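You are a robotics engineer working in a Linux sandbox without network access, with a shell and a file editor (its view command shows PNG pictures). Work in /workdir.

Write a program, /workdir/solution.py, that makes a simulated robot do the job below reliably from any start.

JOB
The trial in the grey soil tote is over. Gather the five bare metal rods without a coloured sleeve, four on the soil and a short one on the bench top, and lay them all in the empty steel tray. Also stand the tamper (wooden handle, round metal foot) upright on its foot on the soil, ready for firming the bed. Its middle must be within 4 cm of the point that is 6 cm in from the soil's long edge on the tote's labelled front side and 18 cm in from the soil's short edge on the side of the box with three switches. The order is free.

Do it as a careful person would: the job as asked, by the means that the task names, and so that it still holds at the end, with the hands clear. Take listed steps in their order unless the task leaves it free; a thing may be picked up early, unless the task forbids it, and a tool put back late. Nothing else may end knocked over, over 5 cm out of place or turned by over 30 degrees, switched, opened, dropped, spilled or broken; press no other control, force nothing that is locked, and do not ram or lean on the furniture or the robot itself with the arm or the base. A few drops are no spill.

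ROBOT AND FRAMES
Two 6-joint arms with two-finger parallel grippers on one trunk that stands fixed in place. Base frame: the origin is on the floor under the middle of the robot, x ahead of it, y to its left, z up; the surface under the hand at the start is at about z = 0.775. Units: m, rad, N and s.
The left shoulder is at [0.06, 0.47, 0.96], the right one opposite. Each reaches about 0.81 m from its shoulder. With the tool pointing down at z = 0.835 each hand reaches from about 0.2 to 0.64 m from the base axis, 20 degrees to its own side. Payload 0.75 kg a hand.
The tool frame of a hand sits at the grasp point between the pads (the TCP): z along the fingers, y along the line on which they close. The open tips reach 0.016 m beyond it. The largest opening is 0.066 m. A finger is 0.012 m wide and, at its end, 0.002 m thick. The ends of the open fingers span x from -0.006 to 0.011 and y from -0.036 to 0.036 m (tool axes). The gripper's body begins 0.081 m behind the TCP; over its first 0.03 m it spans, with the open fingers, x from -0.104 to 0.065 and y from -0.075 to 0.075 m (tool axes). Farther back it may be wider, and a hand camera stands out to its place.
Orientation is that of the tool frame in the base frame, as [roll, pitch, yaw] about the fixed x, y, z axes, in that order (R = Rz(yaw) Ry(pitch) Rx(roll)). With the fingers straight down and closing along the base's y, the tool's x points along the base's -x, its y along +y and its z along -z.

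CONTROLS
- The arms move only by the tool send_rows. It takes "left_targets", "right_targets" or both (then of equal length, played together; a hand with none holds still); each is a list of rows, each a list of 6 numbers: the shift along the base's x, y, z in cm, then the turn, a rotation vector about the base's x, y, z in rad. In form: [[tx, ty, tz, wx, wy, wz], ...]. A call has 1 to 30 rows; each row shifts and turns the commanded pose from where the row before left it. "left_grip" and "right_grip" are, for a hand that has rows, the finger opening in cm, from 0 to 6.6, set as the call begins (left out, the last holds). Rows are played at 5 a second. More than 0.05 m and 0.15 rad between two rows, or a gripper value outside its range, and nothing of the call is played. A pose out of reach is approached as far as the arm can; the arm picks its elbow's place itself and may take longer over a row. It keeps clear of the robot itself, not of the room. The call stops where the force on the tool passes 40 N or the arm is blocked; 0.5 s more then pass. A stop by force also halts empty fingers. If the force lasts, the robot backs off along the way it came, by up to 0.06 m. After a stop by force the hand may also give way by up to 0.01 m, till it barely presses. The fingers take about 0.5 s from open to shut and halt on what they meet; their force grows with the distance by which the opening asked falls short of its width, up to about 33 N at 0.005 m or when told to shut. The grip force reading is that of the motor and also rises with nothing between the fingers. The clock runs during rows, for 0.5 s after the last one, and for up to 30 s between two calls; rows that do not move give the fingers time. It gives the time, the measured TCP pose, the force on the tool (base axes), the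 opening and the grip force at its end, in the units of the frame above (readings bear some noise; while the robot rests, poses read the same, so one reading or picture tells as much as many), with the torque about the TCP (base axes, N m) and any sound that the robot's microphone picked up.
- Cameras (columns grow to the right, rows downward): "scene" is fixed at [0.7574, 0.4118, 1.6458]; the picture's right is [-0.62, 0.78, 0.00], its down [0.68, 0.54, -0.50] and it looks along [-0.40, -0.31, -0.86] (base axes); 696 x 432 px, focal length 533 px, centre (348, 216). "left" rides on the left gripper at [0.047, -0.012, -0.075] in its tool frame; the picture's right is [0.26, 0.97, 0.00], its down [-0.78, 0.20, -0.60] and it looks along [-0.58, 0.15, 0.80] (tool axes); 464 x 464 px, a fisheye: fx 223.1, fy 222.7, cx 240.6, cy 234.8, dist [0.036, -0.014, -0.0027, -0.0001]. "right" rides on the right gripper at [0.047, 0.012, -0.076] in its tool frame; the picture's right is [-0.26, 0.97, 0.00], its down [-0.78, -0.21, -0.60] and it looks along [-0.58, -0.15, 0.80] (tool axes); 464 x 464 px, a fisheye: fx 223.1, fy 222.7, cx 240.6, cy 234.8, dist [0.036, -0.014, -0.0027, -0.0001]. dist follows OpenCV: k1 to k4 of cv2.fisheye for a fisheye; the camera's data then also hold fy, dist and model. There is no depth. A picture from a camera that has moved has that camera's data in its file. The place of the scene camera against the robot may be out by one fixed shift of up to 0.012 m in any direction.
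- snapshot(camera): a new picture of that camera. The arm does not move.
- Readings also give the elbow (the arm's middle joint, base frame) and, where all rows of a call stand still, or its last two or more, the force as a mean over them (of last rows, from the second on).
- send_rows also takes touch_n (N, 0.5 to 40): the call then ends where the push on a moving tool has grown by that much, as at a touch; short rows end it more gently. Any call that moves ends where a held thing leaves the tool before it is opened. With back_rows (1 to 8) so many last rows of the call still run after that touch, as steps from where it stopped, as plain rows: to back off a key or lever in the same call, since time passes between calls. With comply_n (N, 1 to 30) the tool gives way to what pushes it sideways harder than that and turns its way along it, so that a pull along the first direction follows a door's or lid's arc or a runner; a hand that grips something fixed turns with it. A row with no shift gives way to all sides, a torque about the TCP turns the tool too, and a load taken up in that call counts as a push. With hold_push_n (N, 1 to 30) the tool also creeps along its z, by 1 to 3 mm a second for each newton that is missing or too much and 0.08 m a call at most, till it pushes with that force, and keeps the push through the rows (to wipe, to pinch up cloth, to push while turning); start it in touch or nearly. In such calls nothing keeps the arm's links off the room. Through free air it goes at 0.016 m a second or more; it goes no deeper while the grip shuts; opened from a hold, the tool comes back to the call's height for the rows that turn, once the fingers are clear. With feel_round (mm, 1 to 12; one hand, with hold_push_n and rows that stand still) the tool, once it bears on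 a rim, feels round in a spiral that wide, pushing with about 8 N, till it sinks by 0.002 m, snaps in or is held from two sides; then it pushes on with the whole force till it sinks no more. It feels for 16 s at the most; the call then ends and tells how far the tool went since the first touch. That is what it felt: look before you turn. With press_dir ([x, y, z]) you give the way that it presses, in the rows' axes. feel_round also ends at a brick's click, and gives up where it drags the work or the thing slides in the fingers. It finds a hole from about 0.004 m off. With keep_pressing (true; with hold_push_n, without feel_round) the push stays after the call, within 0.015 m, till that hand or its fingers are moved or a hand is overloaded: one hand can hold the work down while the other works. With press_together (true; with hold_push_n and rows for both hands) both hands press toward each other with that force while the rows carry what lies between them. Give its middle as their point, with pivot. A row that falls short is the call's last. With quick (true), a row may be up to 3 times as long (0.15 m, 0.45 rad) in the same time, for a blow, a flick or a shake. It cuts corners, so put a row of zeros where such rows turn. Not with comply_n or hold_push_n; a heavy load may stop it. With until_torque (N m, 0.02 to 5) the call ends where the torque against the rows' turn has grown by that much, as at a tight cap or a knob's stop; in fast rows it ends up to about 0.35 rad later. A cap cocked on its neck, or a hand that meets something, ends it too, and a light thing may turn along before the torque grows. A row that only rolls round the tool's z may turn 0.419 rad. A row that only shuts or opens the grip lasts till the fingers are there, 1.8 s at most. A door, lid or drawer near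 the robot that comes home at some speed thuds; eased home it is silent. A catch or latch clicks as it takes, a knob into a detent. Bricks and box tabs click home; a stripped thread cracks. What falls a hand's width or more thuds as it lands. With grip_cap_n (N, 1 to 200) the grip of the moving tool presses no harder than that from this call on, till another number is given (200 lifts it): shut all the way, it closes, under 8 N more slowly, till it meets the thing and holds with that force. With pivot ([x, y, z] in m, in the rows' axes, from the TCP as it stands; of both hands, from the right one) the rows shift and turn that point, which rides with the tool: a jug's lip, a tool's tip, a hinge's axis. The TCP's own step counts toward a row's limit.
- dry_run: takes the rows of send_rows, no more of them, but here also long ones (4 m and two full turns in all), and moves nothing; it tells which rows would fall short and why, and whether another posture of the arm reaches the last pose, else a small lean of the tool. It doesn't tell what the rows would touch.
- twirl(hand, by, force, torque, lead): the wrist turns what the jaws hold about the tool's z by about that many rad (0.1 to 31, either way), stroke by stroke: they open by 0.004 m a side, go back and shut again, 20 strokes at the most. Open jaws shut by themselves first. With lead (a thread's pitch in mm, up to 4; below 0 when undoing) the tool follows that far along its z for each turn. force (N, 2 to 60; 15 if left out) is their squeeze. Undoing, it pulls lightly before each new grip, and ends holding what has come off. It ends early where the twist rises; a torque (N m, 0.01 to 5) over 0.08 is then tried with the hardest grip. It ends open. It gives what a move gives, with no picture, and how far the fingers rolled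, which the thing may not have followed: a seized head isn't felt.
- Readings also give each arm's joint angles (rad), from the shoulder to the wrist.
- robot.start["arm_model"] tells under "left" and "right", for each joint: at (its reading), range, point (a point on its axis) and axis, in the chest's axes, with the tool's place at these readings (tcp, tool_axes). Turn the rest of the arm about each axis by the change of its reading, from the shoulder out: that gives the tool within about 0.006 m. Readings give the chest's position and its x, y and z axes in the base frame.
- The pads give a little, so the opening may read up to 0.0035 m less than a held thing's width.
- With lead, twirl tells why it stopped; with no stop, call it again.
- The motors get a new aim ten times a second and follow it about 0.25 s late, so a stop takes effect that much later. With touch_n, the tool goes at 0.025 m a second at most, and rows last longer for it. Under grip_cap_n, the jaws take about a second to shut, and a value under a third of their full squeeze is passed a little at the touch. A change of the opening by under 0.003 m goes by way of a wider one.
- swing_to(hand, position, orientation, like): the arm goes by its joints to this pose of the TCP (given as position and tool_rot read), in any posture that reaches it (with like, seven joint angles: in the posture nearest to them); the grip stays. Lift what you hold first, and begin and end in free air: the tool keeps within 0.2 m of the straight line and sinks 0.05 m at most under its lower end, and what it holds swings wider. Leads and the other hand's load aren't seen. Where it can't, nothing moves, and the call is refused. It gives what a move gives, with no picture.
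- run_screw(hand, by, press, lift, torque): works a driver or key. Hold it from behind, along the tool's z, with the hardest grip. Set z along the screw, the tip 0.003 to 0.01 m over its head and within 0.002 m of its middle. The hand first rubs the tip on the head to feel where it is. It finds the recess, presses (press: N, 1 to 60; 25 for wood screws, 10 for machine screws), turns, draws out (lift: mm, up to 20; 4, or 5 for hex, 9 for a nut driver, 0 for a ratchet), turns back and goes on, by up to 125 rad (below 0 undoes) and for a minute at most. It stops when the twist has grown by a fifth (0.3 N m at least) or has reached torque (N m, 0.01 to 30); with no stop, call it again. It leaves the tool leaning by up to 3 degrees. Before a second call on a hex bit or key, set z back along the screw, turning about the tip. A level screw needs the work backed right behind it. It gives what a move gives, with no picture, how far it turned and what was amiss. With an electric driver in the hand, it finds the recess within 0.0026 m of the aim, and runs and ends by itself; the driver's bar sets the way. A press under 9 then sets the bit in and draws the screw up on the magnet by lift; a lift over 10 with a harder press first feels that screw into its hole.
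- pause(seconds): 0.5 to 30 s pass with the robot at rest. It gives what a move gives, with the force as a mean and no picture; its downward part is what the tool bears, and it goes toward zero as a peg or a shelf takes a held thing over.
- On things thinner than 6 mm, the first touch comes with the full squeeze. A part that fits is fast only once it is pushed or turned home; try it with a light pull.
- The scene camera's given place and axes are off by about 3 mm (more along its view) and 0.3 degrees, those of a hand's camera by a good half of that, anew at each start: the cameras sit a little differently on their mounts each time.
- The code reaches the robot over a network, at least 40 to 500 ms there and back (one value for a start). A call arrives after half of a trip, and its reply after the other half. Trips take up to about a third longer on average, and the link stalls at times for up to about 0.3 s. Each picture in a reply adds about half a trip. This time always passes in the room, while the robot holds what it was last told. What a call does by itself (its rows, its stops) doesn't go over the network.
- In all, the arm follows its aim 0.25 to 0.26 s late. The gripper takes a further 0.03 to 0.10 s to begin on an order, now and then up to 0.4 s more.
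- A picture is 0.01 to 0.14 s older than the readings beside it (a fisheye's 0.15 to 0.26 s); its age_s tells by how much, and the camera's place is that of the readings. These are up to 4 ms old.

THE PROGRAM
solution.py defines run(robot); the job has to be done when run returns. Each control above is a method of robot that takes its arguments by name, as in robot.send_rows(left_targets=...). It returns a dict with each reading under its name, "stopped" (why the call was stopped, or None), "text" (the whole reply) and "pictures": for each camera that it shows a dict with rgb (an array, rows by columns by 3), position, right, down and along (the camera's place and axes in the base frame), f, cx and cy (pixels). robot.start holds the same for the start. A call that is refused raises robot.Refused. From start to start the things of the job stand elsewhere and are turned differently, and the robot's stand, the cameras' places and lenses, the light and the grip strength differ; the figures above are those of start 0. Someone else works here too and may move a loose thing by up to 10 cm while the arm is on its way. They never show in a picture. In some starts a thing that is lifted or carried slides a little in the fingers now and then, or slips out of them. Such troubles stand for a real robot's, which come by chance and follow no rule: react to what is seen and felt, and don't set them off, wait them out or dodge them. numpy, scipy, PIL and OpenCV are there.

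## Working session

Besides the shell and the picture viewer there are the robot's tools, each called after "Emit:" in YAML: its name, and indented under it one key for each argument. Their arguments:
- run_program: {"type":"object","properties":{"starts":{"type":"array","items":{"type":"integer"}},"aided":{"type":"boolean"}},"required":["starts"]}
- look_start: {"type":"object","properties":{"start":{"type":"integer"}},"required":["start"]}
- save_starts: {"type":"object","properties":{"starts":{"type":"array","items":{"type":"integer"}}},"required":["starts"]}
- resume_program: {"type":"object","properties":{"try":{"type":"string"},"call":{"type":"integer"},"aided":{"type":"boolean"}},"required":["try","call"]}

Start 0 reads:
time: 0.0
left_position: [0.28, 0.2175, 1.1555]
left_tool_rot: [3.135, -0.005, 3.141]
left_contact_force: [-0.7, -0.8, 0.0]
left_moment: [0.02, 0.04, 0.01]
left_finger_gap: 0.0661
left_gripper_force: 0.0
left_joint angles: [0.855, -0.026, 0.0, 1.278, 0.0, 1.899, 0.853]
left_elbow: [0.0946, 0.4292, 1.2596]
right_position: [0.2887, -0.0269, 1.0787]
right_tool_rot: [-3.13, -0.007, -3.14]
right_contact_force: [0.3, 1.1, 0.9]
right_moment: [-0.02, -0.02, 0.0]
right_finger_gap: 0.0659
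right_gripper_force: 0.1
right_joint angles: [1.094, 0.613, 0.0, 0.592, 0.002, 1.951, 1.091]
right_elbow: [0.1605, -0.2728, 1.1714]
chest position: [0.0002, 0.0001, 0.9602]
chest axes: [[1.0, 0.0, 0.0], [0.0, 1.0, 0.0], [0.0, 0.0, 1.0]]
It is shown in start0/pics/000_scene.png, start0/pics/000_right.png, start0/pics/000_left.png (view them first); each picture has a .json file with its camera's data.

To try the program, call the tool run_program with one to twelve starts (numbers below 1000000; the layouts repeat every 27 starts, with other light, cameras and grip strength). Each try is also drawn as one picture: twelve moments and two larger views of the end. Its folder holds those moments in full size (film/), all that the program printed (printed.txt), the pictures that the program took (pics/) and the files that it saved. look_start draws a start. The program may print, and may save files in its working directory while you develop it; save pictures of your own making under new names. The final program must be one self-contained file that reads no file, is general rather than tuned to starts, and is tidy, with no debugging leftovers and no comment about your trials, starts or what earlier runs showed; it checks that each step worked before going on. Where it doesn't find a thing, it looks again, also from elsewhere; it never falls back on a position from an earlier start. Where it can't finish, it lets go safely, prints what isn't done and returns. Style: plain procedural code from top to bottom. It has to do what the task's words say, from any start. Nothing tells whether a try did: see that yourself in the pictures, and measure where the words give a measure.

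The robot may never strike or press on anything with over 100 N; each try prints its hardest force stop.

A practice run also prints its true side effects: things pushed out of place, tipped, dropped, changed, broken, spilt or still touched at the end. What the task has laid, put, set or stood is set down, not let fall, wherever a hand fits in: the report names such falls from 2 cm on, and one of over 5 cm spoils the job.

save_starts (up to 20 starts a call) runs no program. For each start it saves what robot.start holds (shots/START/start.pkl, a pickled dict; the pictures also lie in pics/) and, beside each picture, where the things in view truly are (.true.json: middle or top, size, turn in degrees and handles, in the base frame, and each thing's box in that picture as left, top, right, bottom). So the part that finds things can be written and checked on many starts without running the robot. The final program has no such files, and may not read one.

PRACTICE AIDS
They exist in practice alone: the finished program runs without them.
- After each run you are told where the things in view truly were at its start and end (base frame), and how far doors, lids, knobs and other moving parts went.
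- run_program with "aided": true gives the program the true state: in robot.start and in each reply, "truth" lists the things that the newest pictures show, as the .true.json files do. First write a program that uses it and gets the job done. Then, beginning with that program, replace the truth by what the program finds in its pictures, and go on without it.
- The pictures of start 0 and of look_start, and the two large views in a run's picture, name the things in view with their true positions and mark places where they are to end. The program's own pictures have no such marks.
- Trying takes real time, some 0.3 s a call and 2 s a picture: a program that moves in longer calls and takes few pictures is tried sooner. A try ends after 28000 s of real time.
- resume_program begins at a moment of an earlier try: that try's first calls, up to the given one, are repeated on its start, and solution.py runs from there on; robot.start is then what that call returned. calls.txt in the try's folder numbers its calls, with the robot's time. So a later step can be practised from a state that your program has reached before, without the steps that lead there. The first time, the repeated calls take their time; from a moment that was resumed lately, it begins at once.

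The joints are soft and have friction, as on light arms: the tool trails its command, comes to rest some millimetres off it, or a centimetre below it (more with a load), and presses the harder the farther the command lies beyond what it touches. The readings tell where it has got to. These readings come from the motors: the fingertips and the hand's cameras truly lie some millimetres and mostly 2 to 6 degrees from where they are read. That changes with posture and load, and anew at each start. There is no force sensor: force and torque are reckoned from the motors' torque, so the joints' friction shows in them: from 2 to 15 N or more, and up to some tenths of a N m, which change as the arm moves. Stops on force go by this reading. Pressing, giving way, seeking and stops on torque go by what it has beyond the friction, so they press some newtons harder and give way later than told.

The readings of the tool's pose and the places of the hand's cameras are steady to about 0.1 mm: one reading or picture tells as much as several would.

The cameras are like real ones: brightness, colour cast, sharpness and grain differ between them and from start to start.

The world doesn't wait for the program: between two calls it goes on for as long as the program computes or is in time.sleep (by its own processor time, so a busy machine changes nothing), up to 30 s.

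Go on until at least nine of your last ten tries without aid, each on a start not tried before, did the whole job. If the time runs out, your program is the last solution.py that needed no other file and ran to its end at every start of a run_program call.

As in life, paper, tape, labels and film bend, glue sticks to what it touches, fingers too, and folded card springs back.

```bash
cd /workdir && ls -laR . | head -50 && cat start0/pics/*.json && nproc && free -g && python3 --version
```

```text
.:
total 16
drwxr-xr-x  4 agent agent 4096 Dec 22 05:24 .
drwxr-xr-x 22 root  root  4096 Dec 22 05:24 ..
drwxr-xr-x  2 agent agent 4096 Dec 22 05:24 pics
drwxr-xr-x  3 agent agent 4096 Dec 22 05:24 start0

./pics:
total 8
drwxr-xr-x 2 agent agent 4096 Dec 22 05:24 .
drwxr-xr-x 4 agent agent 4096 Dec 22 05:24 ..

./start0:
total 12
drwxr-xr-x 3 agent agent 4096 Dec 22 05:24 .
drwxr-xr-x 4 agent agent 4096 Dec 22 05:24 ..
drwxr-xr-x 2 agent agent 4096 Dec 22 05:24 pics

./start0/pics:
total 1048
drwxr-xr-x 2 agent agent   4096 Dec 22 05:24 .
drwxr-xr-x 3 agent agent   4096 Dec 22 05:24 ..
-rw-r--r-- 1 agent agent    272 Jan  1  1970 000_left.json
-rw-r--r-- 1 agent agent 282435 Jan  1  1970 000_left.png
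-rw-r--r-- 1 agent agent    272 Jan  1  1970 000_right.json
-rw-r--r-- 1 agent agent 296166 Jan  1  1970 000_right.png
-rw-r--r-- 1 agent agent    196 Jan  1  1970 000_scene.json
-rw-r--r-- 1 agent agent 469834 Jan  1  1970 000_scene.png
{"position": [0.2325, 0.204, 1.2306], "right": [-0.2553, 0.9669, 0.0089], "down": [0.7785, 0.2001, 0.5949], "along": [0.5734, 0.1587, -0.8038], "f": 223.1, "cx": 240.6, "cy": 234.8, "fy": 222.7, "dist": [0.036, -0.014, -0.0027, -0.0001], "model": "fisheye", "age_s": 0.24}{"position": [0.2417, -0.0138, 1.1553], "right": [0.2534, 0.9673, -0.0121], "down": [0.78, -0.1969, 0.594], "along": [0.5722, -0.16, -0.8043], "f": 223.1, "cx": 240.6, "cy": 234.8, "fy": 222.7, "dist": [0.036, -0.014, -0.0027, -0.0001], "model": "fisheye", "age_s": 0.234}{"position": [0.7574, 0.4118, 1.6458], "right": [-0.6196, 0.7849, 0.0], "down": [0.6779, 0.5352, -0.504], "along": [-0.3956, -0.3123, -0.8637], "f": 533.3, "cx": 348.0, "cy": 216.0, "age_s": 0.09}2
               total        used        free      shared  buff/cache   available
Mem:               3           0           3           0           0           3
Swap:              0           0           0
Python 3.13.15
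```

View /workdir/start0/pics/000_scene.png

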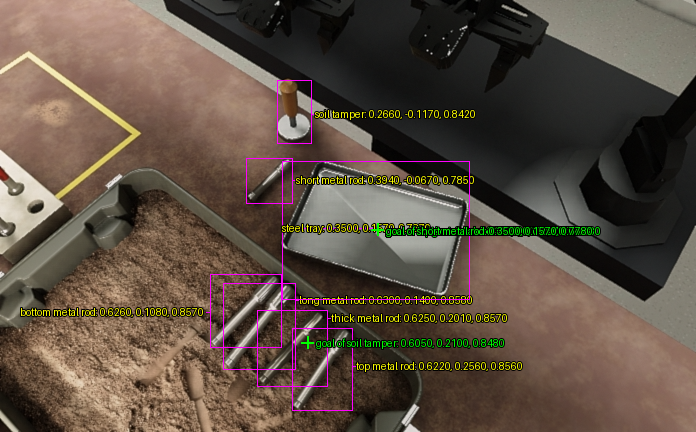

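View /workdir/start0/pics/000_right.png

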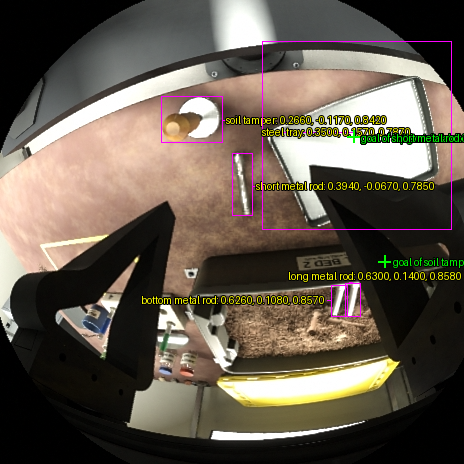

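View /workdir/start0/pics/000_left.png

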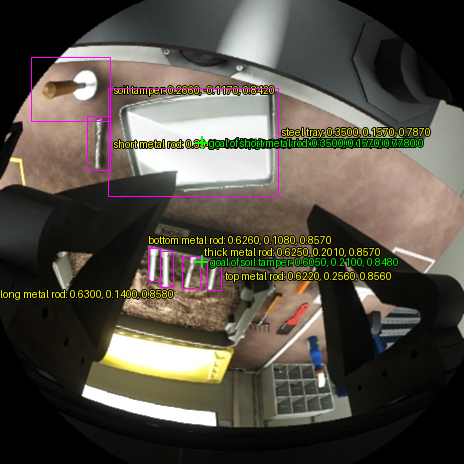

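Emit:
save_starts:
  starts: [0,1,2,3,4,5,6,7,8,9,10,11,12,13,14,15,16,17,18,19]

```text
shots/0: start.pkl, pics/000_scene.true.json, pics/000_right.true.json, pics/000_left.true.json
shots/1: start.pkl, pics/000_scene.true.json, pics/000_right.true.json, pics/000_left.true.json
shots/2: start.pkl, pics/000_scene.true.json, pics/000_right.true.json, pics/000_left.true.json
shots/3: start.pkl, pics/000_scene.true.json, pics/000_right.true.json, pics/000_left.true.json
shots/4: start.pkl, pics/000_scene.true.json, pics/000_right.true.json, pics/000_left.true.json
shots/5: start.pkl, pics/000_scene.true.json, pics/000_right.true.json, pics/000_left.true.json
shots/6: start.pkl, pics/000_scene.true.json, pics/000_right.true.json, pics/000_left.true.json
shots/7: start.pkl, pics/000_scene.true.json, pics/000_right.true.json, pics/000_left.true.json
shots/8: start.pkl, pics/000_scene.true.json, pics/000_right.true.json, pics/000_left.true.json
shots/9: start.pkl, pics/000_scene.true.json, pics/000_right.true.json, pics/000_left.true.json
shots/10: start.pkl, pics/000_scene.true.json, pics/000_right.true.json, pics/000_left.true.json
shots/11: start.pkl, pics/000_scene.true.json, pics/000_right.true.json, pics/000_left.true.json
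shots/12: start.pkl, pics/000_scene.true.json, pics/000_right.true.json, pics/000_left.true.json
shots/13: start.pkl, pics/000_scene.true.json, pics/000_right.true.json, pics/000_left.true.json
shots/14: start.pkl, pics/000_scene.true.json, pics/000_right.true.json, pics/000_left.true.json
shots/15: start.pkl, pics/000_scene.true.json, pics/000_right.true.json, pics/000_left.true.json
shots/16: start.pkl, pics/000_scene.true.json, pics/000_right.true.json, pics/000_left.true.json
shots/17: start.pkl, pics/000_scene.true.json, pics/000_right.true.json, pics/000_left.true.json
shots/18: start.pkl, pics/000_scene.true.json, pics/000_right.true.json, pics/000_left.true.json
shots/19: start.pkl, pics/000_scene.true.json, pics/000_right.true.json, pics/000_left.true.json
```

```bash
cd /workdir && ls -la shots/0 shots/0/pics && cat shots/0/pics/000_scene.true.json && echo && cat shots/0/pics/000_left.true.json && python3 -c "
import pickle
s=pickle.load(open('shots/0/start.pkl','rb'))
for k,v in s.items():
    if k=='pictures':
        for c,p in v.items():
            print(c,{a:(b if a!='rgb' else (b.shape,b.dtype)) for a,b in p.items()})
    else: print(k,repr(v))
"; python3 -c "
import cv2,scipy,numpy,PIL;print(cv2.__version__,scipy.__version__,numpy.__version__,PIL.__version__)"; pip list 2>/dev/null; which gcc g++ cc
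```

```text
shots/0:
total 2160
drwxr-xr-x  3 agent agent    4096 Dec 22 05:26 .
drwxr-xr-x 22 agent agent    4096 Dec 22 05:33 ..
drwxr-xr-x  2 agent agent    4096 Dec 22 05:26 pics
-rw-r--r--  1 agent agent 2198669 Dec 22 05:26 start.pkl

shots/0/pics:
total 1044
drwxr-xr-x 2 agent agent   4096 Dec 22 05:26 .
drwxr-xr-x 3 agent agent   4096 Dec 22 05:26 ..
-rw-r--r-- 1 agent agent    272 Jan  1  1970 000_left.json
-rw-r--r-- 1 agent agent 279185 Jan  1  1970 000_left.png
-rw-r--r-- 1 agent agent   1426 Jan  1  1970 000_left.true.json
-rw-r--r-- 1 agent agent    272 Jan  1  1970 000_right.json
-rw-r--r-- 1 agent agent 296588 Jan  1  1970 000_right.png
-rw-r--r-- 1 agent agent   1370 Jan  1  1970 000_right.true.json
-rw-r--r-- 1 agent agent    196 Jan  1  1970 000_scene.json
-rw-r--r-- 1 agent agent 450636 Jan  1  1970 000_scene.png
-rw-r--r-- 1 agent agent   1429 Jan  1  1970 000_scene.true.json
{"time_s": 0.0, "things": [{"name": "top metal rod", "centre": [0.622, 0.256, 0.856], "size": [0.023, 0.023, 0.128], "yaw": -87.0, "tilt": 87, "foot_top_z": [0.838, 0.874], "box": [292, 328, 352, 410]}, {"name": "steel tray", "top": [0.35, 0.157, 0.778], "size": [0.28, 0.18], "yaw": -70.0}, {"name": "thick metal rod", "centre": [0.625, 0.201, 0.857], "size": [0.025, 0.025, 0.129], "yaw": -92.0, "tilt": 89, "foot_top_z": [0.841, 0.874], "box": [257, 310, 327, 386]}, {"name": "long metal rod", "centre": [0.63, 0.14, 0.858], "size": [0.026, 0.026, 0.146], "yaw": -86.0, "tilt": 90, "foot_top_z": [0.844, 0.872], "box": [223, 283, 295, 369]}, {"name": "bottom metal rod", "centre": [0.626, 0.108, 0.857], "size": [0.022, 0.022, 0.136], "yaw": -91.0, "tilt": 90, "foot_top_z": [0.845, 0.869], "box": [210, 274, 281, 347]}, {"name": "short metal rod", "centre": [0.394, -0.067, 0.785], "size":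 [0.02, 0.02, 0.112], "yaw": -90.0, "tilt": 90, "foot_top_z": [0.774, 0.795], "box": [246, 158, 292, 203]}, {"name": "soil tamper", "centre": [0.266, -0.117, 0.842], "size": [0.07, 0.07, 0.135], "yaw": 110.0, "tilt": 0, "foot_top_z": [0.775, 0.91], "box": [277, 80, 311, 143]}, {"name": "near soil patch", "top": [0.605, 0.21, 0.848], "size": [0.2, 0.07], "yaw": -90.0}, {"name": "steel tray", "centre": [0.35, 0.157, 0.787], "size": [0.3, 0.2, 0.025], "yaw": -70.0, "tilt": 0, "foot_top_z": [0.775, 0.8], "box": [282, 161, 469, 299]}]}
{"time_s": 0.0, "things": [{"name": "top metal rod", "centre": [0.622, 0.256, 0.856], "size": [0.023, 0.023, 0.128], "yaw": -87.0, "tilt": 87, "foot_top_z": [0.838, 0.874], "box": [207, 261, 221, 290]}, {"name": "steel tray", "top": [0.35, 0.157, 0.778], "size": [0.28, 0.18], "yaw": -70.0}, {"name": "thick metal rod", "centre": [0.625, 0.201, 0.857], "size": [0.025, 0.025, 0.129], "yaw": -92.0, "tilt": 89, "foot_top_z": [0.841, 0.874], "box": [182, 256, 200, 288]}, {"name": "long metal rod", "centre": [0.63, 0.14, 0.858], "size": [0.026, 0.026, 0.146], "yaw": -86.0, "tilt": 90, "foot_top_z": [0.844, 0.872], "box": [160, 251, 173, 287]}, {"name": "bottom metal rod", "centre": [0.626, 0.108, 0.857], "size": [0.022, 0.022, 0.136], "yaw": -91.0, "tilt": 90, "foot_top_z": [0.845, 0.869], "box": [148, 248, 160, 281]}, {"name": "short metal rod", "centre": [0.394, -0.067, 0.785], "size": [0.02, 0.02, 0.112], "yaw": -90.0, "tilt": 90, "foot_top_z": [0.774, 0.795], "box": [87, 116, 110, 170]}, {"name": "soil tamper", "centre": [0.266, -0.117, 0.842], "size": [0.07, 0.07, 0.135], "yaw": 110.0, "tilt": 0, "foot_top_z": [0.775, 0.91], "box": [31, 57, 110, 121]}, {"name": "near soil patch", "top": [0.605, 0.21, 0.848], "size": [0.2, 0.07], "yaw": -90.0}, {"name":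 "steel tray", "centre": [0.35, 0.157, 0.787], "size": [0.3, 0.2, 0.025], "yaw": -70.0, "tilt": 0, "foot_top_z": [0.775, 0.8], "box": [108, 88, 278, 196]}]}stopped None
text 'time: 0.0\nleft_position: [0.28, 0.2175, 1.1555]\nleft_tool_rot: [3.135, -0.005, 3.141]\nleft_contact_force: [-0.7, -0.8, 0.0]\nleft_moment: [0.02, 0.04, 0.01]\nleft_finger_gap: 0.0661\nleft_gripper_force: 0.0\nleft_joint angles: [0.855, -0.026, 0.0, 1.278, 0.0, 1.899, 0.853]\nleft_elbow: [0.0946, 0.4292, 1.2596]\nright_position: [0.2887, -0.0269, 1.0787]\nright_tool_rot: [-3.13, -0.007, -3.14]\nright_contact_force: [0.3, 1.1, 0.9]\nright_moment: [-0.02, -0.02, 0.0]\nright_finger_gap: 0.0659\nright_gripper_force: 0.1\nright_joint angles: [1.094, 0.613, 0.0, 0.592, 0.002, 1.951, 1.091]\nright_elbow: [0.1605, -0.2728, 1.1714]\nchest position: [0.0002, 0.0001, 0.9602]\nchest axes: [[1.0, 0.0, 0.0], [0.0, 1.0, 0.0], [0.0, 0.0, 1.0]]'
time 0.0
left_position [0.28, 0.2175, 1.1555]
left_tool_rot [3.135, -0.005, 3.141]
left_contact_force [-0.7, -0.8, 0.0]
left_moment [0.02, 0.04, 0.01]
left_finger_gap 0.0661
left_gripper_force 0.0
left_joint angles [0.855, -0.026, 0.0, 1.278, 0.0, 1.899, 0.853]
left_elbow [0.0946, 0.4292, 1.2596]
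right_position [0.2887, -0.0269, 1.0787]
right_tool_rot [-3.13, -0.007, -3.14]
right_contact_force [0.3, 1.1, 0.9]
right_moment [-0.02, -0.02, 0.0]
right_finger_gap 0.0659
right_gripper_force 0.1
right_joint angles [1.094, 0.613, 0.0, 0.592, 0.002, 1.951, 1.091]
right_elbow [0.1605, -0.2728, 1.1714]
chest position [0.0002, 0.0001, 0.9602]
chest axes [[1.0, 0.0, 0.0], [0.0, 1.0, 0.0], [0.0, 0.0, 1.0]]
scene {'position': array([0.7574, 0.4118, 1.6458]), 'right': array([-0.6196,  0.7849,  0.    ]), 'down': array([ 0.6779,  0.5352, -0.504 ]), 'along': array([-0.3956, -0.3123, -0.8637]), 'f': 533.3, 'cx': 348.0, 'cy': 216.0, 'age_s': 0.09, 'rgb': ((432, 696, 3), dtype('uint8'))}
right {'position': array([ 0.2417, -0.0138,  1.1553]), 'right': array([ 0.2534,  0.9673, -0.0121]), 'down': array([ 0.78  , -0.1969,  0.594 ]), 'along': array([ 0.5722, -0.16  , -0.8043]), 'f': 223.1, 'cx': 240.6, 'cy': 234.8, 'fy': 222.7, 'dist': array([ 0.036 , -0.014 , -0.0027, -0.0001]), 'model': 'fisheye', 'age_s': 0.234, 'rgb': ((464, 464, 3), dtype('uint8'))}
left {'position': array([0.2325, 0.204 , 1.2306]), 'right': array([-0.2553,  0.9669,  0.0089]), 'down': array([0.7785, 0.2001, 0.5949]), 'along': array([ 0.5734,  0.1587, -0.8038]), 'f': 223.1, 'cx': 240.6, 'cy': 234.8, 'fy': 222.7, 'dist': array([ 0.036 , -0.014 , -0.0027, -0.0001]), 'model': 'fisheye', 'age_s': 0.24, 'rgb': ((464, 464, 3), dtype('uint8'))}
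arm_model {'left': {'at': [0.85451, -0.02566, 0.0, 1.2781, -0.00017, 1.89839, 0.85277], 'range': [[-3.05433, 3.05433], [-1.81514, 1.22173], [0.0, 0.0], [0.03491, 3.10669], [-3.05433, 3.05433], [-1.8326, 2.19911], [-3.05433, 3.05433]], 'point': [[0.06, 0.47, -0.048], [0.06, 0.47, 0.0], [0.06, 0.47, 0.0], [0.094, 0.4309, 0.3014], [0.2188, 0.2876, 0.364], [0.2811, 0.216, 0.3953], [0.2805, 0.2167, 0.2906]], 'axis': [[0.0, 0.0, -1.0], [0.7542, 0.6566, 0.0], [0.0, 0.0, 0.0], [0.7542, 0.6566, 0.0], [-0.6236, 0.7163, -0.313], [0.7542, 0.6567, 0.0002], [0.0059, -0.0071, 1.0]], 'slides': [False, False, False, False, False, False, False], 'tcp': [0.28, 0.2174, 0.1956], 'tool_axes': [[-1.0, 0.0008, 0.0051], [0.0009, 1.0, 0.0071], [-0.0051, 0.0071, -1.0]]}, 'right': {'at': [1.09397, 0.61244, 0.0, 0.59254, 0.00175, 1.95075, 1.09118], 'range': [[-3.05433, 3.05433], [-1.81514, 1.22173], [0.0, 0.0], [0.03491, 3.10669], [-3.05433, 3.05433], [-1.8326, 2.19911], [-3.05433, 3.05433]], 'point': [[0.06, -0.47, -0.0481], [0.06, -0.47, 0.0], [0.06, -0.47, 0.0], [0.1615, -0.2735, 0.2112], [0.2472, -0.1076, 0.2828], [0.2901, -0.0246, 0.3186], [0.2893, -0.0258, 0.2138]], 'axis': [[0.0, 0.0, 1.0], [-0.8884, 0.459, 0.0], [0.0, 0.0, 0.0], [-0.8884, 0.459, 0.0], [0.4286, 0.8296, 0.3577], [-0.8887, 0.4584, 0.0017], [-0.008, -0.0118, -0.9999]], 'slides': [False, False, False, False, False, False, False], 'tcp': [0.2886, -0.027, 0.1188], 'tool_axes': [[-1.0, -0.0026, 0.0072], [-0.0027, 0.9999, -0.0118], [-0.0072, -0.0118, -0.9999]]}}
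4.12.0 1.16.1 2.3.5 12.3.0which: no gcc in (/usr/local/sbin:/usr/local/bin:/usr/sbin:/usr/bin:/sbin:/bin)
which: no g++ in (/usr/local/sbin:/usr/local/bin:/usr/sbin:/usr/bin:/sbin:/bin)
which: no cc in (/usr/local/sbin:/usr/local/bin:/usr/sbin:/usr/bin:/sbin:/bin)
```

Emit:
save_starts:
  starts: [20,21,22,23,24,25,26,27,28,29,30,31,32,33,34,35,36,37,38,39]

```text
shots/20: start.pkl, pics/000_scene.true.json, pics/000_right.true.json, pics/000_left.true.json
shots/21: start.pkl, pics/000_scene.true.json, pics/000_right.true.json, pics/000_left.true.json
shots/22: start.pkl, pics/000_scene.true.json, pics/000_right.true.json, pics/000_left.true.json
shots/23: start.pkl, pics/000_scene.true.json, pics/000_right.true.json, pics/000_left.true.json
shots/24: start.pkl, pics/000_scene.true.json, pics/000_right.true.json, pics/000_left.true.json
shots/25: start.pkl, pics/000_scene.true.json, pics/000_right.true.json, pics/000_left.true.json
shots/26: start.pkl, pics/000_scene.true.json, pics/000_right.true.json, pics/000_left.true.json
shots/27: start.pkl, pics/000_scene.true.json, pics/000_right.true.json, pics/000_left.true.json
shots/28: start.pkl, pics/000_scene.true.json, pics/000_right.true.json, pics/000_left.true.json
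shots/29: start.pkl, pics/000_scene.true.json, pics/000_right.true.json, pics/000_left.true.json
shots/30: start.pkl, pics/000_scene.true.json, pics/000_right.true.json, pics/000_left.true.json
shots/31: start.pkl, pics/000_scene.true.json, pics/000_right.true.json, pics/000_left.true.json
shots/32: start.pkl, pics/000_scene.true.json, pics/000_right.true.json, pics/000_left.true.json
shots/33: start.pkl, pics/000_scene.true.json, pics/000_right.true.json, pics/000_left.true.json
shots/34: start.pkl, pics/000_scene.true.json, pics/000_right.true.json, pics/000_left.true.json
shots/35: start.pkl, pics/000_scene.true.json, pics/000_right.true.json, pics/000_left.true.json
shots/36: start.pkl, pics/000_scene.true.json, pics/000_right.true.json, pics/000_left.true.json
shots/37: start.pkl, pics/000_scene.true.json, pics/000_right.true.json, pics/000_left.true.json
shots/38: start.pkl, pics/000_scene.true.json, pics/000_right.true.json, pics/000_left.true.json
shots/39: start.pkl, pics/000_scene.true.json, pics/000_right.true.json, pics/000_left.true.json
```

```bash
cd /workdir && mkdir -p v && cat > montage.py <<'E'
import sys,cv2,numpy as np
def montage(ims,cols):
    h=max(i.shape[0] for i in ims);w=max(i.shape[1] for i in ims)
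    rows=(len(ims)+cols-1)//cols
    M=np.zeros((rows*h,cols*w,3),np.uint8)
    for k,i in enumerate(ims):
        M[k//cols*h:k//cols*h+i.shape[0],k%cols*w:k%cols*w+i.shape[1]]=i
    return M
if __name__=='__main__':
    out=sys.argv[1];cols=int(sys.argv[2]);sc=float(sys.argv[3])
    ims=[]
    for f in sys.argv[4:]:
        i=cv2.imread(f); i=cv2.resize(i,None,fx=sc,fy=sc,interpolation=cv2.INTER_AREA if sc<1 else cv2.INTER_CUBIC)
        cv2.putText(i,f.replace('shots/','').replace('/pics','')[-26:],(3,14),0,0.45,(0,255,0),1)
        ims.append(i)
    cv2.imwrite(out,montage(ims,cols))
E
python3 montage.py v/a.png 3 0.9 $(for i in 0 1 2 3 4 5 6 7 8; do echo shots/$i/pics/000_scene.png; done)
python3 - <<'E'
import json,pickle
for i in range(27):
    T={}
    try:
      for c in ['scene','left','right']:
        for t in json.load(open(f'/workdir/shots/{i}/pics/000_{c}.true.json'))['things']:
            T[t['name']+('_top' if 'top' in t else '')]=t
    except Exception as e: print(e);continue
    s=pickle.load(open(f'/workdir/shots/{i}/start.pkl','rb'))
    print(i,s['left_position'],s['right_position'],s['scene']['position'],s['scene']['f'])
    for k in sorted(T):
        t=T[k]
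        if k=='steel tray_top':continue
        print('    ',k,t.get('centre',t.get('top')),t['size'],t['yaw'],t.get('tilt'))
E
```

```text
Traceback (most recent call last):
  File "<stdin>", line 10, in <module>
KeyError: 'scene'
```

```bash
cd /workdir && cat > tr.py <<'E'
import json,pickle
def truth(i):
    T={}
    for c in ['scene','left','right']:
        for t in json.load(open(f'/workdir/shots/{i}/pics/000_{c}.true.json'))['things']:
            T[t['name']+('_top' if 'top' in t else '')]=t
    return T
def start(i): return pickle.load(open(f'/workdir/shots/{i}/start.pkl','rb'))
E
python3 - <<'E'
from tr import *
for i in range(28):
    T=truth(i);s=start(i)
    print(i,s['left_position'],s['right_position'],s['pictures']['scene']['position'],s['pictures']['scene']['f'])
    for k in sorted(T):
        t=T[k]
        if k=='steel tray_top':continue
        print('    ',k[:12],t.get('centre',t.get('top')),t['size'] if i<3 else '',t['yaw'],t.get('tilt'))
E
```

```text
0 [0.28, 0.2175, 1.1555] [0.2887, -0.0269, 1.0787] [0.7574 0.4118 1.6458] 533.3
     bottom metal [0.626, 0.108, 0.857] [0.022, 0.022, 0.136] -91.0 90
     long metal r [0.63, 0.14, 0.858] [0.026, 0.026, 0.146] -86.0 90
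     near soil pa [0.605, 0.21, 0.848] [0.2, 0.07] -90.0 None
     short metal  [0.394, -0.067, 0.785] [0.02, 0.02, 0.112] -90.0 90
     soil tamper [0.266, -0.117, 0.842] [0.07, 0.07, 0.135] 110.0 0
     steel tray [0.35, 0.157, 0.787] [0.3, 0.2, 0.025] -70.0 0
     thick metal  [0.625, 0.201, 0.857] [0.025, 0.025, 0.129] -92.0 89
     top metal ro [0.622, 0.256, 0.856] [0.023, 0.023, 0.128] -87.0 87
1 [0.3209, 0.2692, 1.1099] [0.2891, -0.0194, 1.0552] [ 0.9851 -0.7756  1.5551] 593.5
     bottom metal [0.626, 0.157, 0.857] [0.022, 0.022, 0.136] -91.0 90
     long metal r [0.631, 0.19, 0.858] [0.026, 0.026, 0.146] -86.0 90
     near soil pa [0.605, 0.26, 0.848] [0.2, 0.07] -90.0 None
     short metal  [0.394, -0.017, 0.785] [0.02, 0.02, 0.112] -90.0 90
     soil tamper [0.363, -0.1, 0.842] [0.07, 0.07, 0.135] -168.0 0
     steel tray [0.363, 0.257, 0.787] [0.3, 0.2, 0.025] -169.0 0
     thick metal  [0.625, 0.251, 0.857] [0.025, 0.025, 0.129] -92.0 89
     top metal ro [0.622, 0.305, 0.856] [0.023, 0.023, 0.128] -87.0 87
2 [0.3485, 0.2911, 1.0923] [0.2882, -0.0323, 1.0559] [ 1.0424 -0.1818  1.4655] 593.5
     bottom metal [0.676, 0.158, 0.857] [0.022, 0.022, 0.136] -91.0 90
     long metal r [0.68, 0.19, 0.858] [0.026, 0.026, 0.146] -86.0 90
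     near soil pa [0.655, 0.26, 0.848] [0.2, 0.07] -90.0 None
     short metal  [0.444, -0.017, 0.785] [0.02, 0.02, 0.112] -90.0 90
     soil tamper [0.328, -0.012, 0.842] [0.07, 0.07, 0.135] -102.0 0
     steel tray [0.444, 0.221, 0.787] [0.3, 0.2, 0.025] 106.0 0
     thick metal  [0.675, 0.251, 0.857] [0.025, 0.025, 0.129] -92.0 89
     top metal ro [0.672, 0.306, 0.856] [0.023, 0.023, 0.128] -87.0 87
3 [0.3445, 0.3593, 1.1027] [0.2903, -0.007, 1.0565] [ 1.0118 -0.1816  1.5511] 593.5
     bottom metal [0.676, 0.157, 0.857]  -91.0 90
     long metal r [0.681, 0.19, 0.858]  -86.0 90
     near soil pa [0.655, 0.26, 0.848]  -90.0 None
     short metal  [0.444, -0.017, 0.785]  -90.0 90
     soil tamper [0.331, -0.06, 0.842]  -80.0 0
     steel tray [0.395, 0.267, 0.787]  19.0 0
     thick metal  [0.675, 0.251, 0.857]  -92.0 89
     top metal ro [0.672, 0.305, 0.856]  -87.0 87
4 [0.3144, 0.2762, 1.1186] [0.2867, -0.0441, 1.0572] [ 0.8339 -0.297   1.5408] 593.5
     bottom metal [0.626, 0.107, 0.857]  -91.0 90
     long metal r [0.63, 0.14, 0.858]  -86.0 90
     near soil pa [0.605, 0.21, 0.848]  -90.0 None
     short metal  [0.394, -0.067, 0.785]  -90.0 90
     soil tamper [0.261, -0.104, 0.842]  -175.0 0
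     steel tray [0.355, 0.115, 0.787]  10.0 0
     thick metal  [0.625, 0.201, 0.857]  -92.0 89
     top metal ro [0.622, 0.255, 0.856]  -87.0 87
5 [0.3313, 0.2557, 1.0946] [0.288, -0.0352, 1.0562] [ 0.6934 -0.3429  1.6055] 593.5
     bottom metal [0.626, 0.107, 0.857]  -91.0 90
     long metal r [0.63, 0.14, 0.858]  -86.0 90
     near soil pa [0.605, 0.21, 0.848]  -90.0 None
     short metal  [0.394, -0.067, 0.785]  -90.0 90
     soil tamper [0.264, -0.116, 0.842]  -161.0 0
     steel tray [0.327, 0.199, 0.787]  -85.0 0
     thick metal  [0.625, 0.201, 0.857]  -92.0 89
     top metal ro [0.622, 0.255, 0.856]  -87.0 87
6 [0.3486, 0.3356, 1.1205] [0.2887, -0.0247, 1.0555] [ 0.6134 -0.4392  1.6074] 593.5
     bottom metal [0.676, 0.158, 0.857]  -91.0 90
     long metal r [0.68, 0.19, 0.858]  -86.0 90
     near soil pa [0.655, 0.26, 0.848]  -90.0 None
     short metal  [0.444, -0.017, 0.785]  -90.0 90
     soil tamper [0.304, -0.095, 0.842]  76.0 0
     steel tray [0.39, 0.246, 0.787]  170.0 0
     thick metal  [0.675, 0.251, 0.857]  -92.0 89
     top metal ro [0.672, 0.306, 0.856]  -87.0 87
7 [0.3446, 0.3377, 1.1211] [0.2878, -0.0329, 1.0567] [ 0.8666 -0.271   1.5325] 593.5
     bottom metal [0.626, 0.158, 0.857]  -91.0 90
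     long metal r [0.63, 0.19, 0.858]  -86.0 90
     near soil pa [0.605, 0.26, 0.848]  -90.0 None
     short metal  [0.394, -0.017, 0.785]  -90.0 90
     soil tamper [0.276, -0.104, 0.842]  161.0 0
     steel tray [0.416, 0.216, 0.787]  95.0 0
     thick metal  [0.625, 0.251, 0.857]  -92.0 89
     top metal ro [0.622, 0.306, 0.856]  -87.0 87
8 [0.2541, 0.7784, 1.0457] [0.2874, -0.0383, 1.0567] [0.7083 0.9749 1.616 ] 593.5
     bottom metal [0.626, 0.107, 0.857]  -91.0 90
     long metal r [0.63, 0.14, 0.858]  -86.0 90
     near soil pa [0.605, 0.21, 0.848]  -90.0 None
     short metal  [0.394, -0.067, 0.785]  -90.0 90
     soil tamper [0.305, -0.183, 0.842]  15.0 0
     steel tray [0.406, 0.184, 0.787]  -96.0 0
     thick metal  [0.625, 0.201, 0.857]  -92.0 89
     top metal ro [0.622, 0.255, 0.856]  -87.0 87
9 [0.2823, 0.3089, 1.1644] [0.2898, -0.0119, 1.0559] [ 0.9499 -0.3922  1.4101] 593.5
     bottom metal [0.626, 0.158, 0.857]  -91.0 90
     long metal r [0.63, 0.19, 0.858]  -86.0 90
     near soil pa [0.605, 0.26, 0.848]  -90.0 None
     short metal  [0.394, -0.017, 0.785]  -90.0 90
     soil tamper [0.303, -0.141, 0.842]  -105.0 0
     steel tray [0.37, 0.229, 0.787]  -75.0 0
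     thick metal  [0.625, 0.251, 0.857]  -92.0 89
     top metal ro [0.622, 0.306, 0.856]  -87.0 87
10 [0.3891, 0.365, 1.1089] [0.2873, -0.04, 1.057] [ 0.7068 -0.3304  1.616 ] 568.5
     bottom metal [0.626, 0.107, 0.857]  -91.0 90
     long metal r [0.63, 0.14, 0.858]  -86.0 90
     near soil pa [0.605, 0.21, 0.848]  -90.0 None
     short metal  [0.394, -0.064, 0.785]  -90.0 90
     soil tamper [0.374, -0.17, 0.842]  180.0 0
     steel tray [0.343, 0.174, 0.787]  -7.0 0
     thick metal  [0.625, 0.201, 0.857]  -92.0 89
     top metal ro [0.622, 0.255, 0.856]  -87.0 87
11 [0.2969, 0.2948, 1.117] [0.2894, -0.0218, 1.0777] [0.9691 0.6318 1.4577] 593.5
     bottom metal [0.626, 0.107, 0.857]  -91.0 90
     long metal r [0.63, 0.14, 0.858]  -86.0 90
     near soil pa [0.605, 0.21, 0.848]  -90.0 None
     short metal  [0.394, -0.067, 0.785]  -90.0 90
     soil tamper [0.39, -0.13, 0.842]  -1.0 0
     steel tray [0.325, 0.285, 0.787]  101.0 0
     thick metal  [0.625, 0.201, 0.857]  -92.0 89
     top metal ro [0.622, 0.255, 0.856]  -87.0 87
12 [0.3268, 0.261, 1.1257] [0.2888, -0.0249, 1.0559] [ 0.8093 -0.3648  1.5258] 593.5
     bottom metal [0.626, 0.108, 0.857]  -91.0 90
     long metal r [0.63, 0.14, 0.858]  -86.0 90
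     near soil pa [0.605, 0.21, 0.848]  -90.0 None
     short metal  [0.394, -0.067, 0.785]  -90.0 90
     soil tamper [0.397, -0.137, 0.842]  -85.0 0
     steel tray [0.379, 0.192, 0.787]  92.0 0
     thick metal  [0.625, 0.201, 0.857]  -92.0 89
     top metal ro [0.622, 0.256, 0.856]  -87.0 87
13 [0.3338, 0.3726, 1.1404] [0.2879, -0.0365, 1.079] [0.741  0.746  1.5261] 593.5
     bottom metal [0.626, 0.108, 0.857]  -91.0 90
     long metal r [0.63, 0.14, 0.858]  -86.0 90
     near soil pa [0.605, 0.21, 0.848]  -90.0 None
     short metal  [0.394, -0.067, 0.785]  -90.0 90
     soil tamper [0.356, 0.018, 0.843]  -74.0 0
     steel tray [0.366, 0.283, 0.787]  -58.0 0
     thick metal  [0.625, 0.201, 0.857]  -92.0 89
     top metal ro [0.622, 0.256, 0.856]  -87.0 87
14 [0.3312, 0.2559, 1.0901] [0.2851, -0.0523, 1.057] [ 0.521  -0.4811  1.5374] 551.7
     bottom metal [0.626, 0.108, 0.857]  -91.0 90
     long metal r [0.63, 0.14, 0.858]  -86.0 90
     near soil pa [0.605, 0.21, 0.848]  -90.0 None
     short metal  [0.394, -0.067, 0.785]  -90.0 90
     soil tamper [0.245, -0.073, 0.842]  -108.0 0
     steel tray [0.389, 0.187, 0.787]  -175.0 0
     thick metal  [0.625, 0.201, 0.857]  -92.0 89
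     top metal ro [0.622, 0.256, 0.856]  -87.0 87
15 [0.3566, 0.284, 1.058] [0.2904, 0.0023, 1.0555] [ 0.782  -0.2633  1.5839] 593.5
     bottom metal [0.626, 0.158, 0.857]  -91.0 90
     long metal r [0.63, 0.19, 0.858]  -86.0 90
     near soil pa [0.605, 0.26, 0.848]  -90.0 None
     short metal  [0.394, -0.017, 0.785]  -90.0 90
     soil tamper [0.268, -0.061, 0.842]  1.0 0
     steel tray [0.345, 0.185, 0.787]  112.0 0
     thick metal  [0.625, 0.251, 0.857]  -92.0 89
     top metal ro [0.622, 0.306, 0.856]  -87.0 87
16 [0.3667, 0.3493, 1.1111] [0.2888, -0.0257, 1.056] [0.6366 0.5737 1.6397] 533.0
     bottom metal [0.626, 0.107, 0.857]  -91.0 90
     long metal r [0.63, 0.14, 0.858]  -86.0 90
     near soil pa [0.605, 0.21, 0.848]  -90.0 None
     short metal  [0.394, -0.067, 0.785]  -90.0 90
     soil tamper [0.245, -0.101, 0.842]  -175.0 0
     steel tray [0.371, 0.259, 0.787]  -90.0 0
     thick metal  [0.625, 0.201, 0.857]  -92.0 89
     top metal ro [0.622, 0.255, 0.856]  -87.0 87
17 [0.2726, 0.2264, 1.1642] [0.3959, -0.4692, 1.0362] [0.5265 0.6086 1.6969] 549.3
     bottom metal [0.626, 0.158, 0.857]  -91.0 90
     long metal r [0.63, 0.19, 0.858]  -86.0 90
     near soil pa [0.605, 0.26, 0.848]  -90.0 None
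     rod rack [0.74, -0.38, 0.796]  -90.0 0
     short metal  [0.394, -0.017, 0.785]  -90.0 90
     sleeved rod [0.77, -0.35, 0.855]  160.0 0
     soil tamper [0.378, -0.091, 0.842]  20.0 0
     steel tray [0.387, 0.256, 0.787]  -106.0 0
     thick metal  [0.625, 0.251, 0.857]  -92.0 89
     top metal ro [0.622, 0.306, 0.856]  -87.0 87
18 [0.2937, 0.2989, 1.1846] [0.3957, -0.47, 1.0368] [0.9193 0.3921 1.6719] 526.0
     bottom metal [0.626, 0.108, 0.857]  -91.0 90
     long metal r [0.63, 0.14, 0.858]  -86.0 90
     near soil pa [0.605, 0.21, 0.848]  -90.0 None
     rod rack [0.74, -0.43, 0.796]  -90.0 0
     short metal  [0.394, -0.067, 0.785]  -90.0 90
     sleeved rod [0.77, -0.34, 0.855]  110.0 0
     soil tamper [0.251, -0.141, 0.842]  72.0 0
     steel tray [0.323, 0.252, 0.787]  -103.0 0
     thick metal  [0.625, 0.201, 0.857]  -92.0 89
     top metal ro [0.622, 0.256, 0.856]  -87.0 87
19 [0.2712, 0.2284, 1.1675] [0.2874, -0.0401, 1.0565] [0.7426 0.6194 1.5409] 514.8
     bottom metal [0.626, 0.158, 0.857]  -91.0 90
     long metal r [0.63, 0.19, 0.858]  -86.0 90
     near soil pa [0.605, 0.26, 0.848]  -90.0 None
     short metal  [0.394, -0.017, 0.785]  -90.0 90
     soil tamper [0.352, -0.085, 0.842]  162.0 0
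     steel tray [0.368, 0.167, 0.787]  29.0 0
     thick metal  [0.625, 0.251, 0.857]  -92.0 89
     top metal ro [0.622, 0.306, 0.856]  -87.0 87
20 [0.3104, 0.2809, 1.1382] [0.2894, -0.0189, 1.0561] [ 0.9678 -0.1962  1.634 ] 593.5
     bottom metal [0.676, 0.157, 0.857]  -91.0 90
     long metal r [0.681, 0.19, 0.858]  -86.0 90
     near soil pa [0.655, 0.26, 0.848]  -90.0 None
     short metal  [0.444, -0.017, 0.785]  -90.0 90
     soil tamper [0.334, -0.131, 0.842]  -163.0 0
     steel tray [0.392, 0.271, 0.787]  -162.0 0
     thick metal  [0.675, 0.251, 0.857]  -92.0 89
     top metal ro [0.672, 0.305, 0.856]  -87.0 87
21 [0.3019, 0.3266, 1.1631] [0.2892, -0.0201, 1.0564] [ 0.9488 -0.0448  1.5388] 503.8
     bottom metal [0.626, 0.157, 0.857]  -91.0 90
     long metal r [0.631, 0.19, 0.858]  -86.0 90
     near soil pa [0.605, 0.26, 0.848]  -90.0 None
     short metal  [0.394, -0.017, 0.785]  -90.0 90
     soil tamper [0.241, -0.024, 0.842]  -91.0 0
     steel tray [0.347, 0.215, 0.787]  92.0 0
     thick metal  [0.625, 0.251, 0.857]  -92.0 89
     top metal ro [0.622, 0.305, 0.856]  -87.0 87
22 [0.1953, 0.7021, 1.1126] [0.2838, -0.0599, 1.0573] [ 0.9807 -0.106   1.6217] 480.4
     bottom metal [0.626, 0.107, 0.857]  -91.0 90
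     long metal r [0.63, 0.14, 0.858]  -86.0 90
     near soil pa [0.605, 0.21, 0.848]  -90.0 None
     short metal  [0.394, -0.067, 0.785]  -90.0 90
     soil tamper [0.272, -0.057, 0.842]  19.0 0
     steel tray [0.363, 0.213, 0.787]  -81.0 0
     thick metal  [0.625, 0.201, 0.857]  -92.0 89
     top metal ro [0.622, 0.255, 0.856]  -87.0 87
23 [0.2809, 0.3103, 1.1801] [0.2895, -0.0169, 1.0562] [ 0.5137 -0.4818  1.5012] 552.1
     bottom metal [0.626, 0.157, 0.857]  -91.0 90
     long metal r [0.631, 0.19, 0.858]  -86.0 90
     near soil pa [0.605, 0.26, 0.848]  -90.0 None
     short metal  [0.394, -0.017, 0.785]  -90.0 90
     soil tamper [0.393, 0.058, 0.842]  175.0 0
     steel tray [0.328, 0.272, 0.787]  -82.0 0
     thick metal  [0.625, 0.251, 0.857]  -92.0 89
     top metal ro [0.622, 0.305, 0.856]  -87.0 87
24 [0.369, 0.3692, 1.1341] [0.2871, -0.039, 1.057] [0.835  0.6943 1.3949] 557.3
     bottom metal [0.676, 0.157, 0.857]  -91.0 90
     long metal r [0.681, 0.19, 0.858]  -86.0 90
     near soil pa [0.655, 0.26, 0.848]  -90.0 None
     short metal  [0.444, -0.017, 0.785]  -90.0 90
     soil tamper [0.392, -0.154, 0.842]  -96.0 0
     steel tray [0.406, 0.18, 0.787]  12.0 0
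     thick metal  [0.675, 0.251, 0.857]  -92.0 89
     top metal ro [0.672, 0.305, 0.856]  -87.0 87
25 [0.3395, 0.2448, 1.0936] [0.2876, -0.037, 1.0562] [ 0.6043 -0.4386  1.5572] 581.3
     bottom metal [0.626, 0.107, 0.857]  -91.0 90
     long metal r [0.63, 0.14, 0.858]  -86.0 90
     near soil pa [0.605, 0.21, 0.848]  -90.0 None
     short metal  [0.394, -0.067, 0.785]  -90.0 90
     soil tamper [0.27, -0.118, 0.842]  162.0 0
     steel tray [0.364, 0.158, 0.787]  84.0 0
     thick metal  [0.625, 0.201, 0.857]  -92.0 89
     top metal ro [0.622, 0.255, 0.856]  -87.0 87
26 [0.4115, 0.3691, 1.0979] [0.2857, -0.0522, 1.0932] [0.9086 0.9046 1.6739] 593.5
     bottom metal [0.626, 0.107, 0.857]  -91.0 90
     long metal r [0.63, 0.14, 0.858]  -86.0 90
     near soil pa [0.605, 0.21, 0.848]  -90.0 None
     short metal  [0.394, -0.067, 0.785]  -90.0 90
     soil probe [0.61, 0.55, 0.785]  0.0 0
     soil tamper [0.351, -0.16, 0.842]  -178.0 0
     steel tray [0.387, 0.183, 0.787]  113.0 0
     thick metal  [0.625, 0.201, 0.857]  -92.0 89
     top metal ro [0.622, 0.255, 0.856]  -87.0 87
27 [0.2076, 0.6946, 1.1215] [0.284, -0.0568, 1.0568] [ 0.7739 -0.2021  1.7062] 438.5
     bottom metal [0.626, 0.107, 0.857]  -91.0 90
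     long metal r [0.63, 0.14, 0.858]  -86.0 90
     near soil pa [0.605, 0.21, 0.848]  -90.0 None
     short metal  [0.394, -0.067, 0.785]  -90.0 90
     soil tamper [0.266, -0.117, 0.842]  109.0 0
     steel tray [0.35, 0.157, 0.787]  -70.0 0
     thick metal  [0.625, 0.201, 0.857]  -92.0 89
     top metal ro [0.622, 0.255, 0.856]  -87.0 87
```

View /workdir/v/a.png

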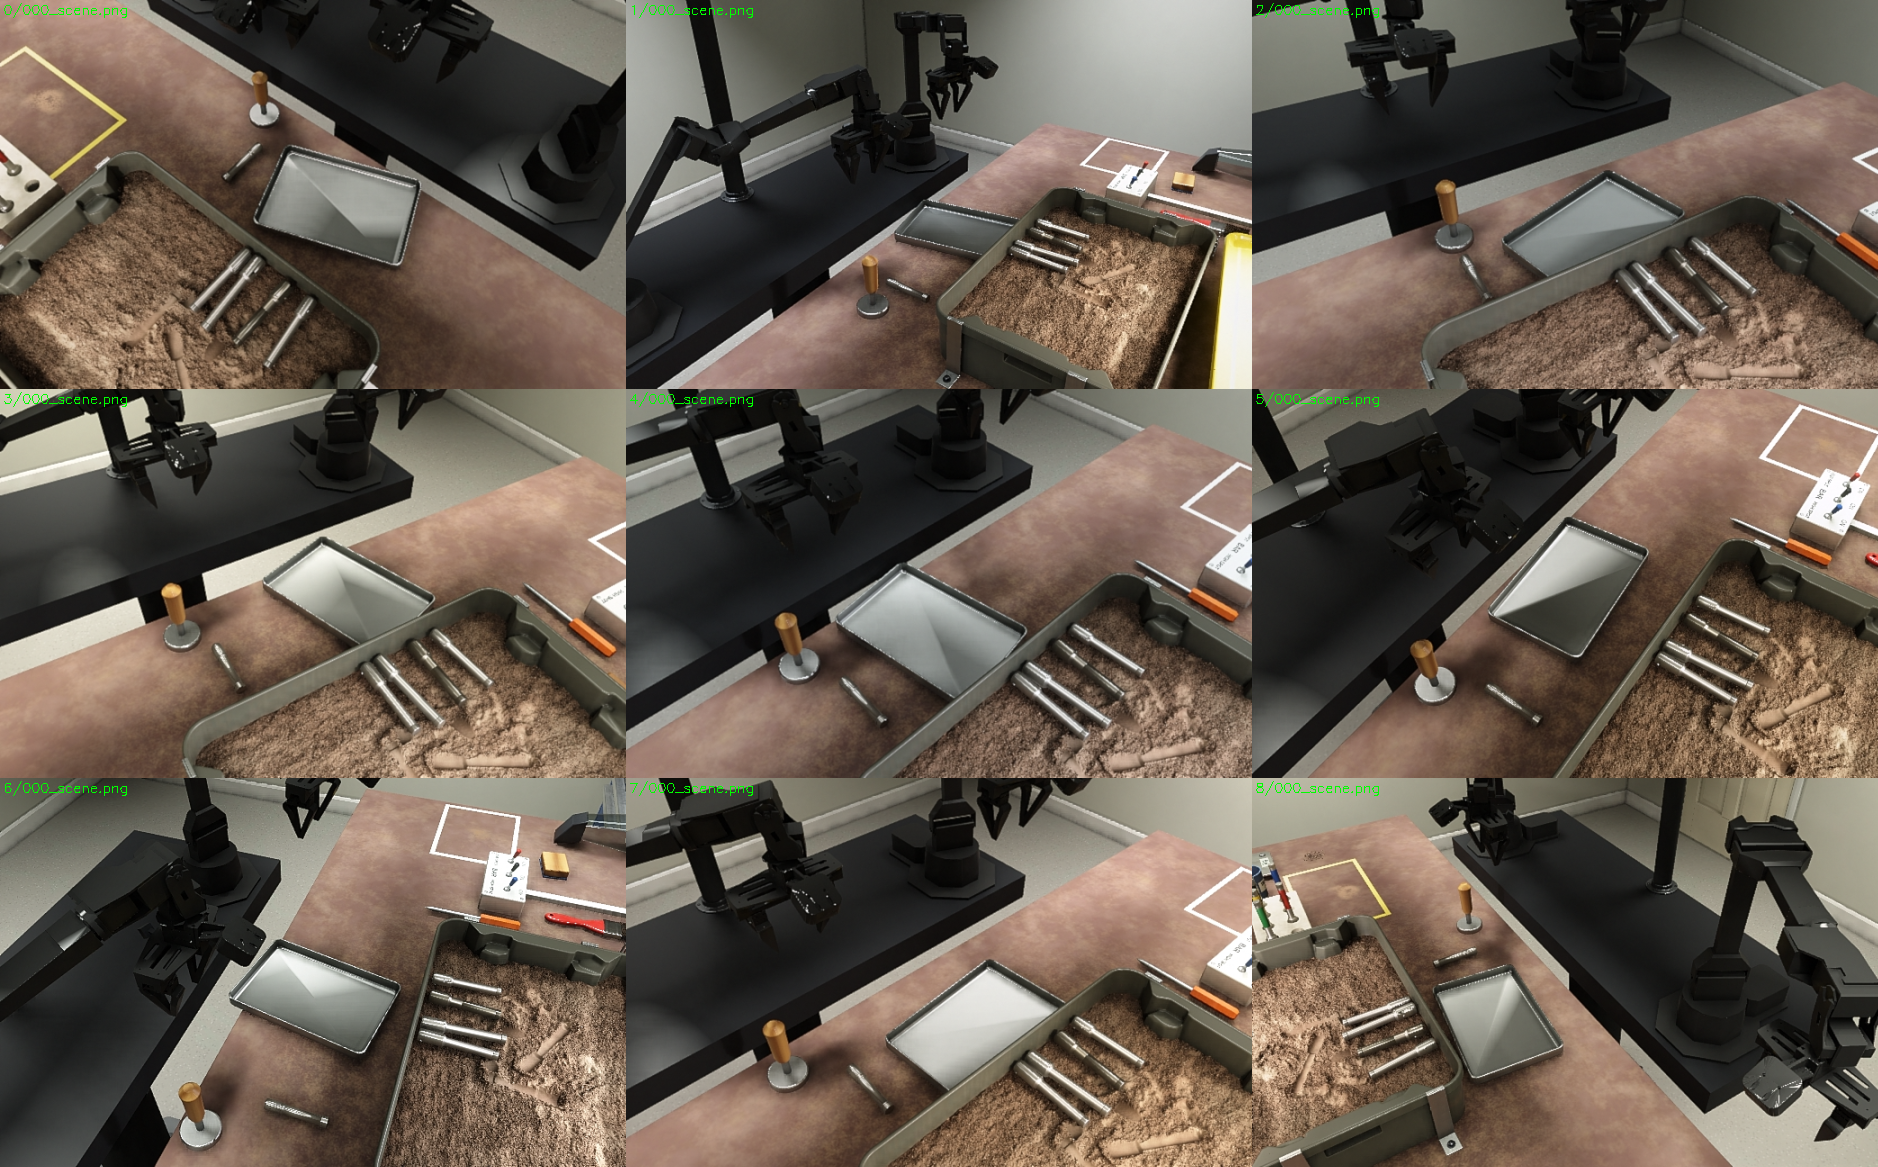

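```bash
cd /workdir && python3 montage.py v/a.png 3 0.9 $(for i in 9 10 11 12 13 14 15 16 17; do echo shots/$i/pics/000_scene.png; done); python3 montage.py v/b.png 3 0.9 $(for i in 18 19 20 21 22 23 24 25 26; do echo shots/$i/pics/000_scene.png; done); python3 montage.py v/c.png 1 2.5 shots/5/pics/000_scene.png
```

```text
(no output)
```

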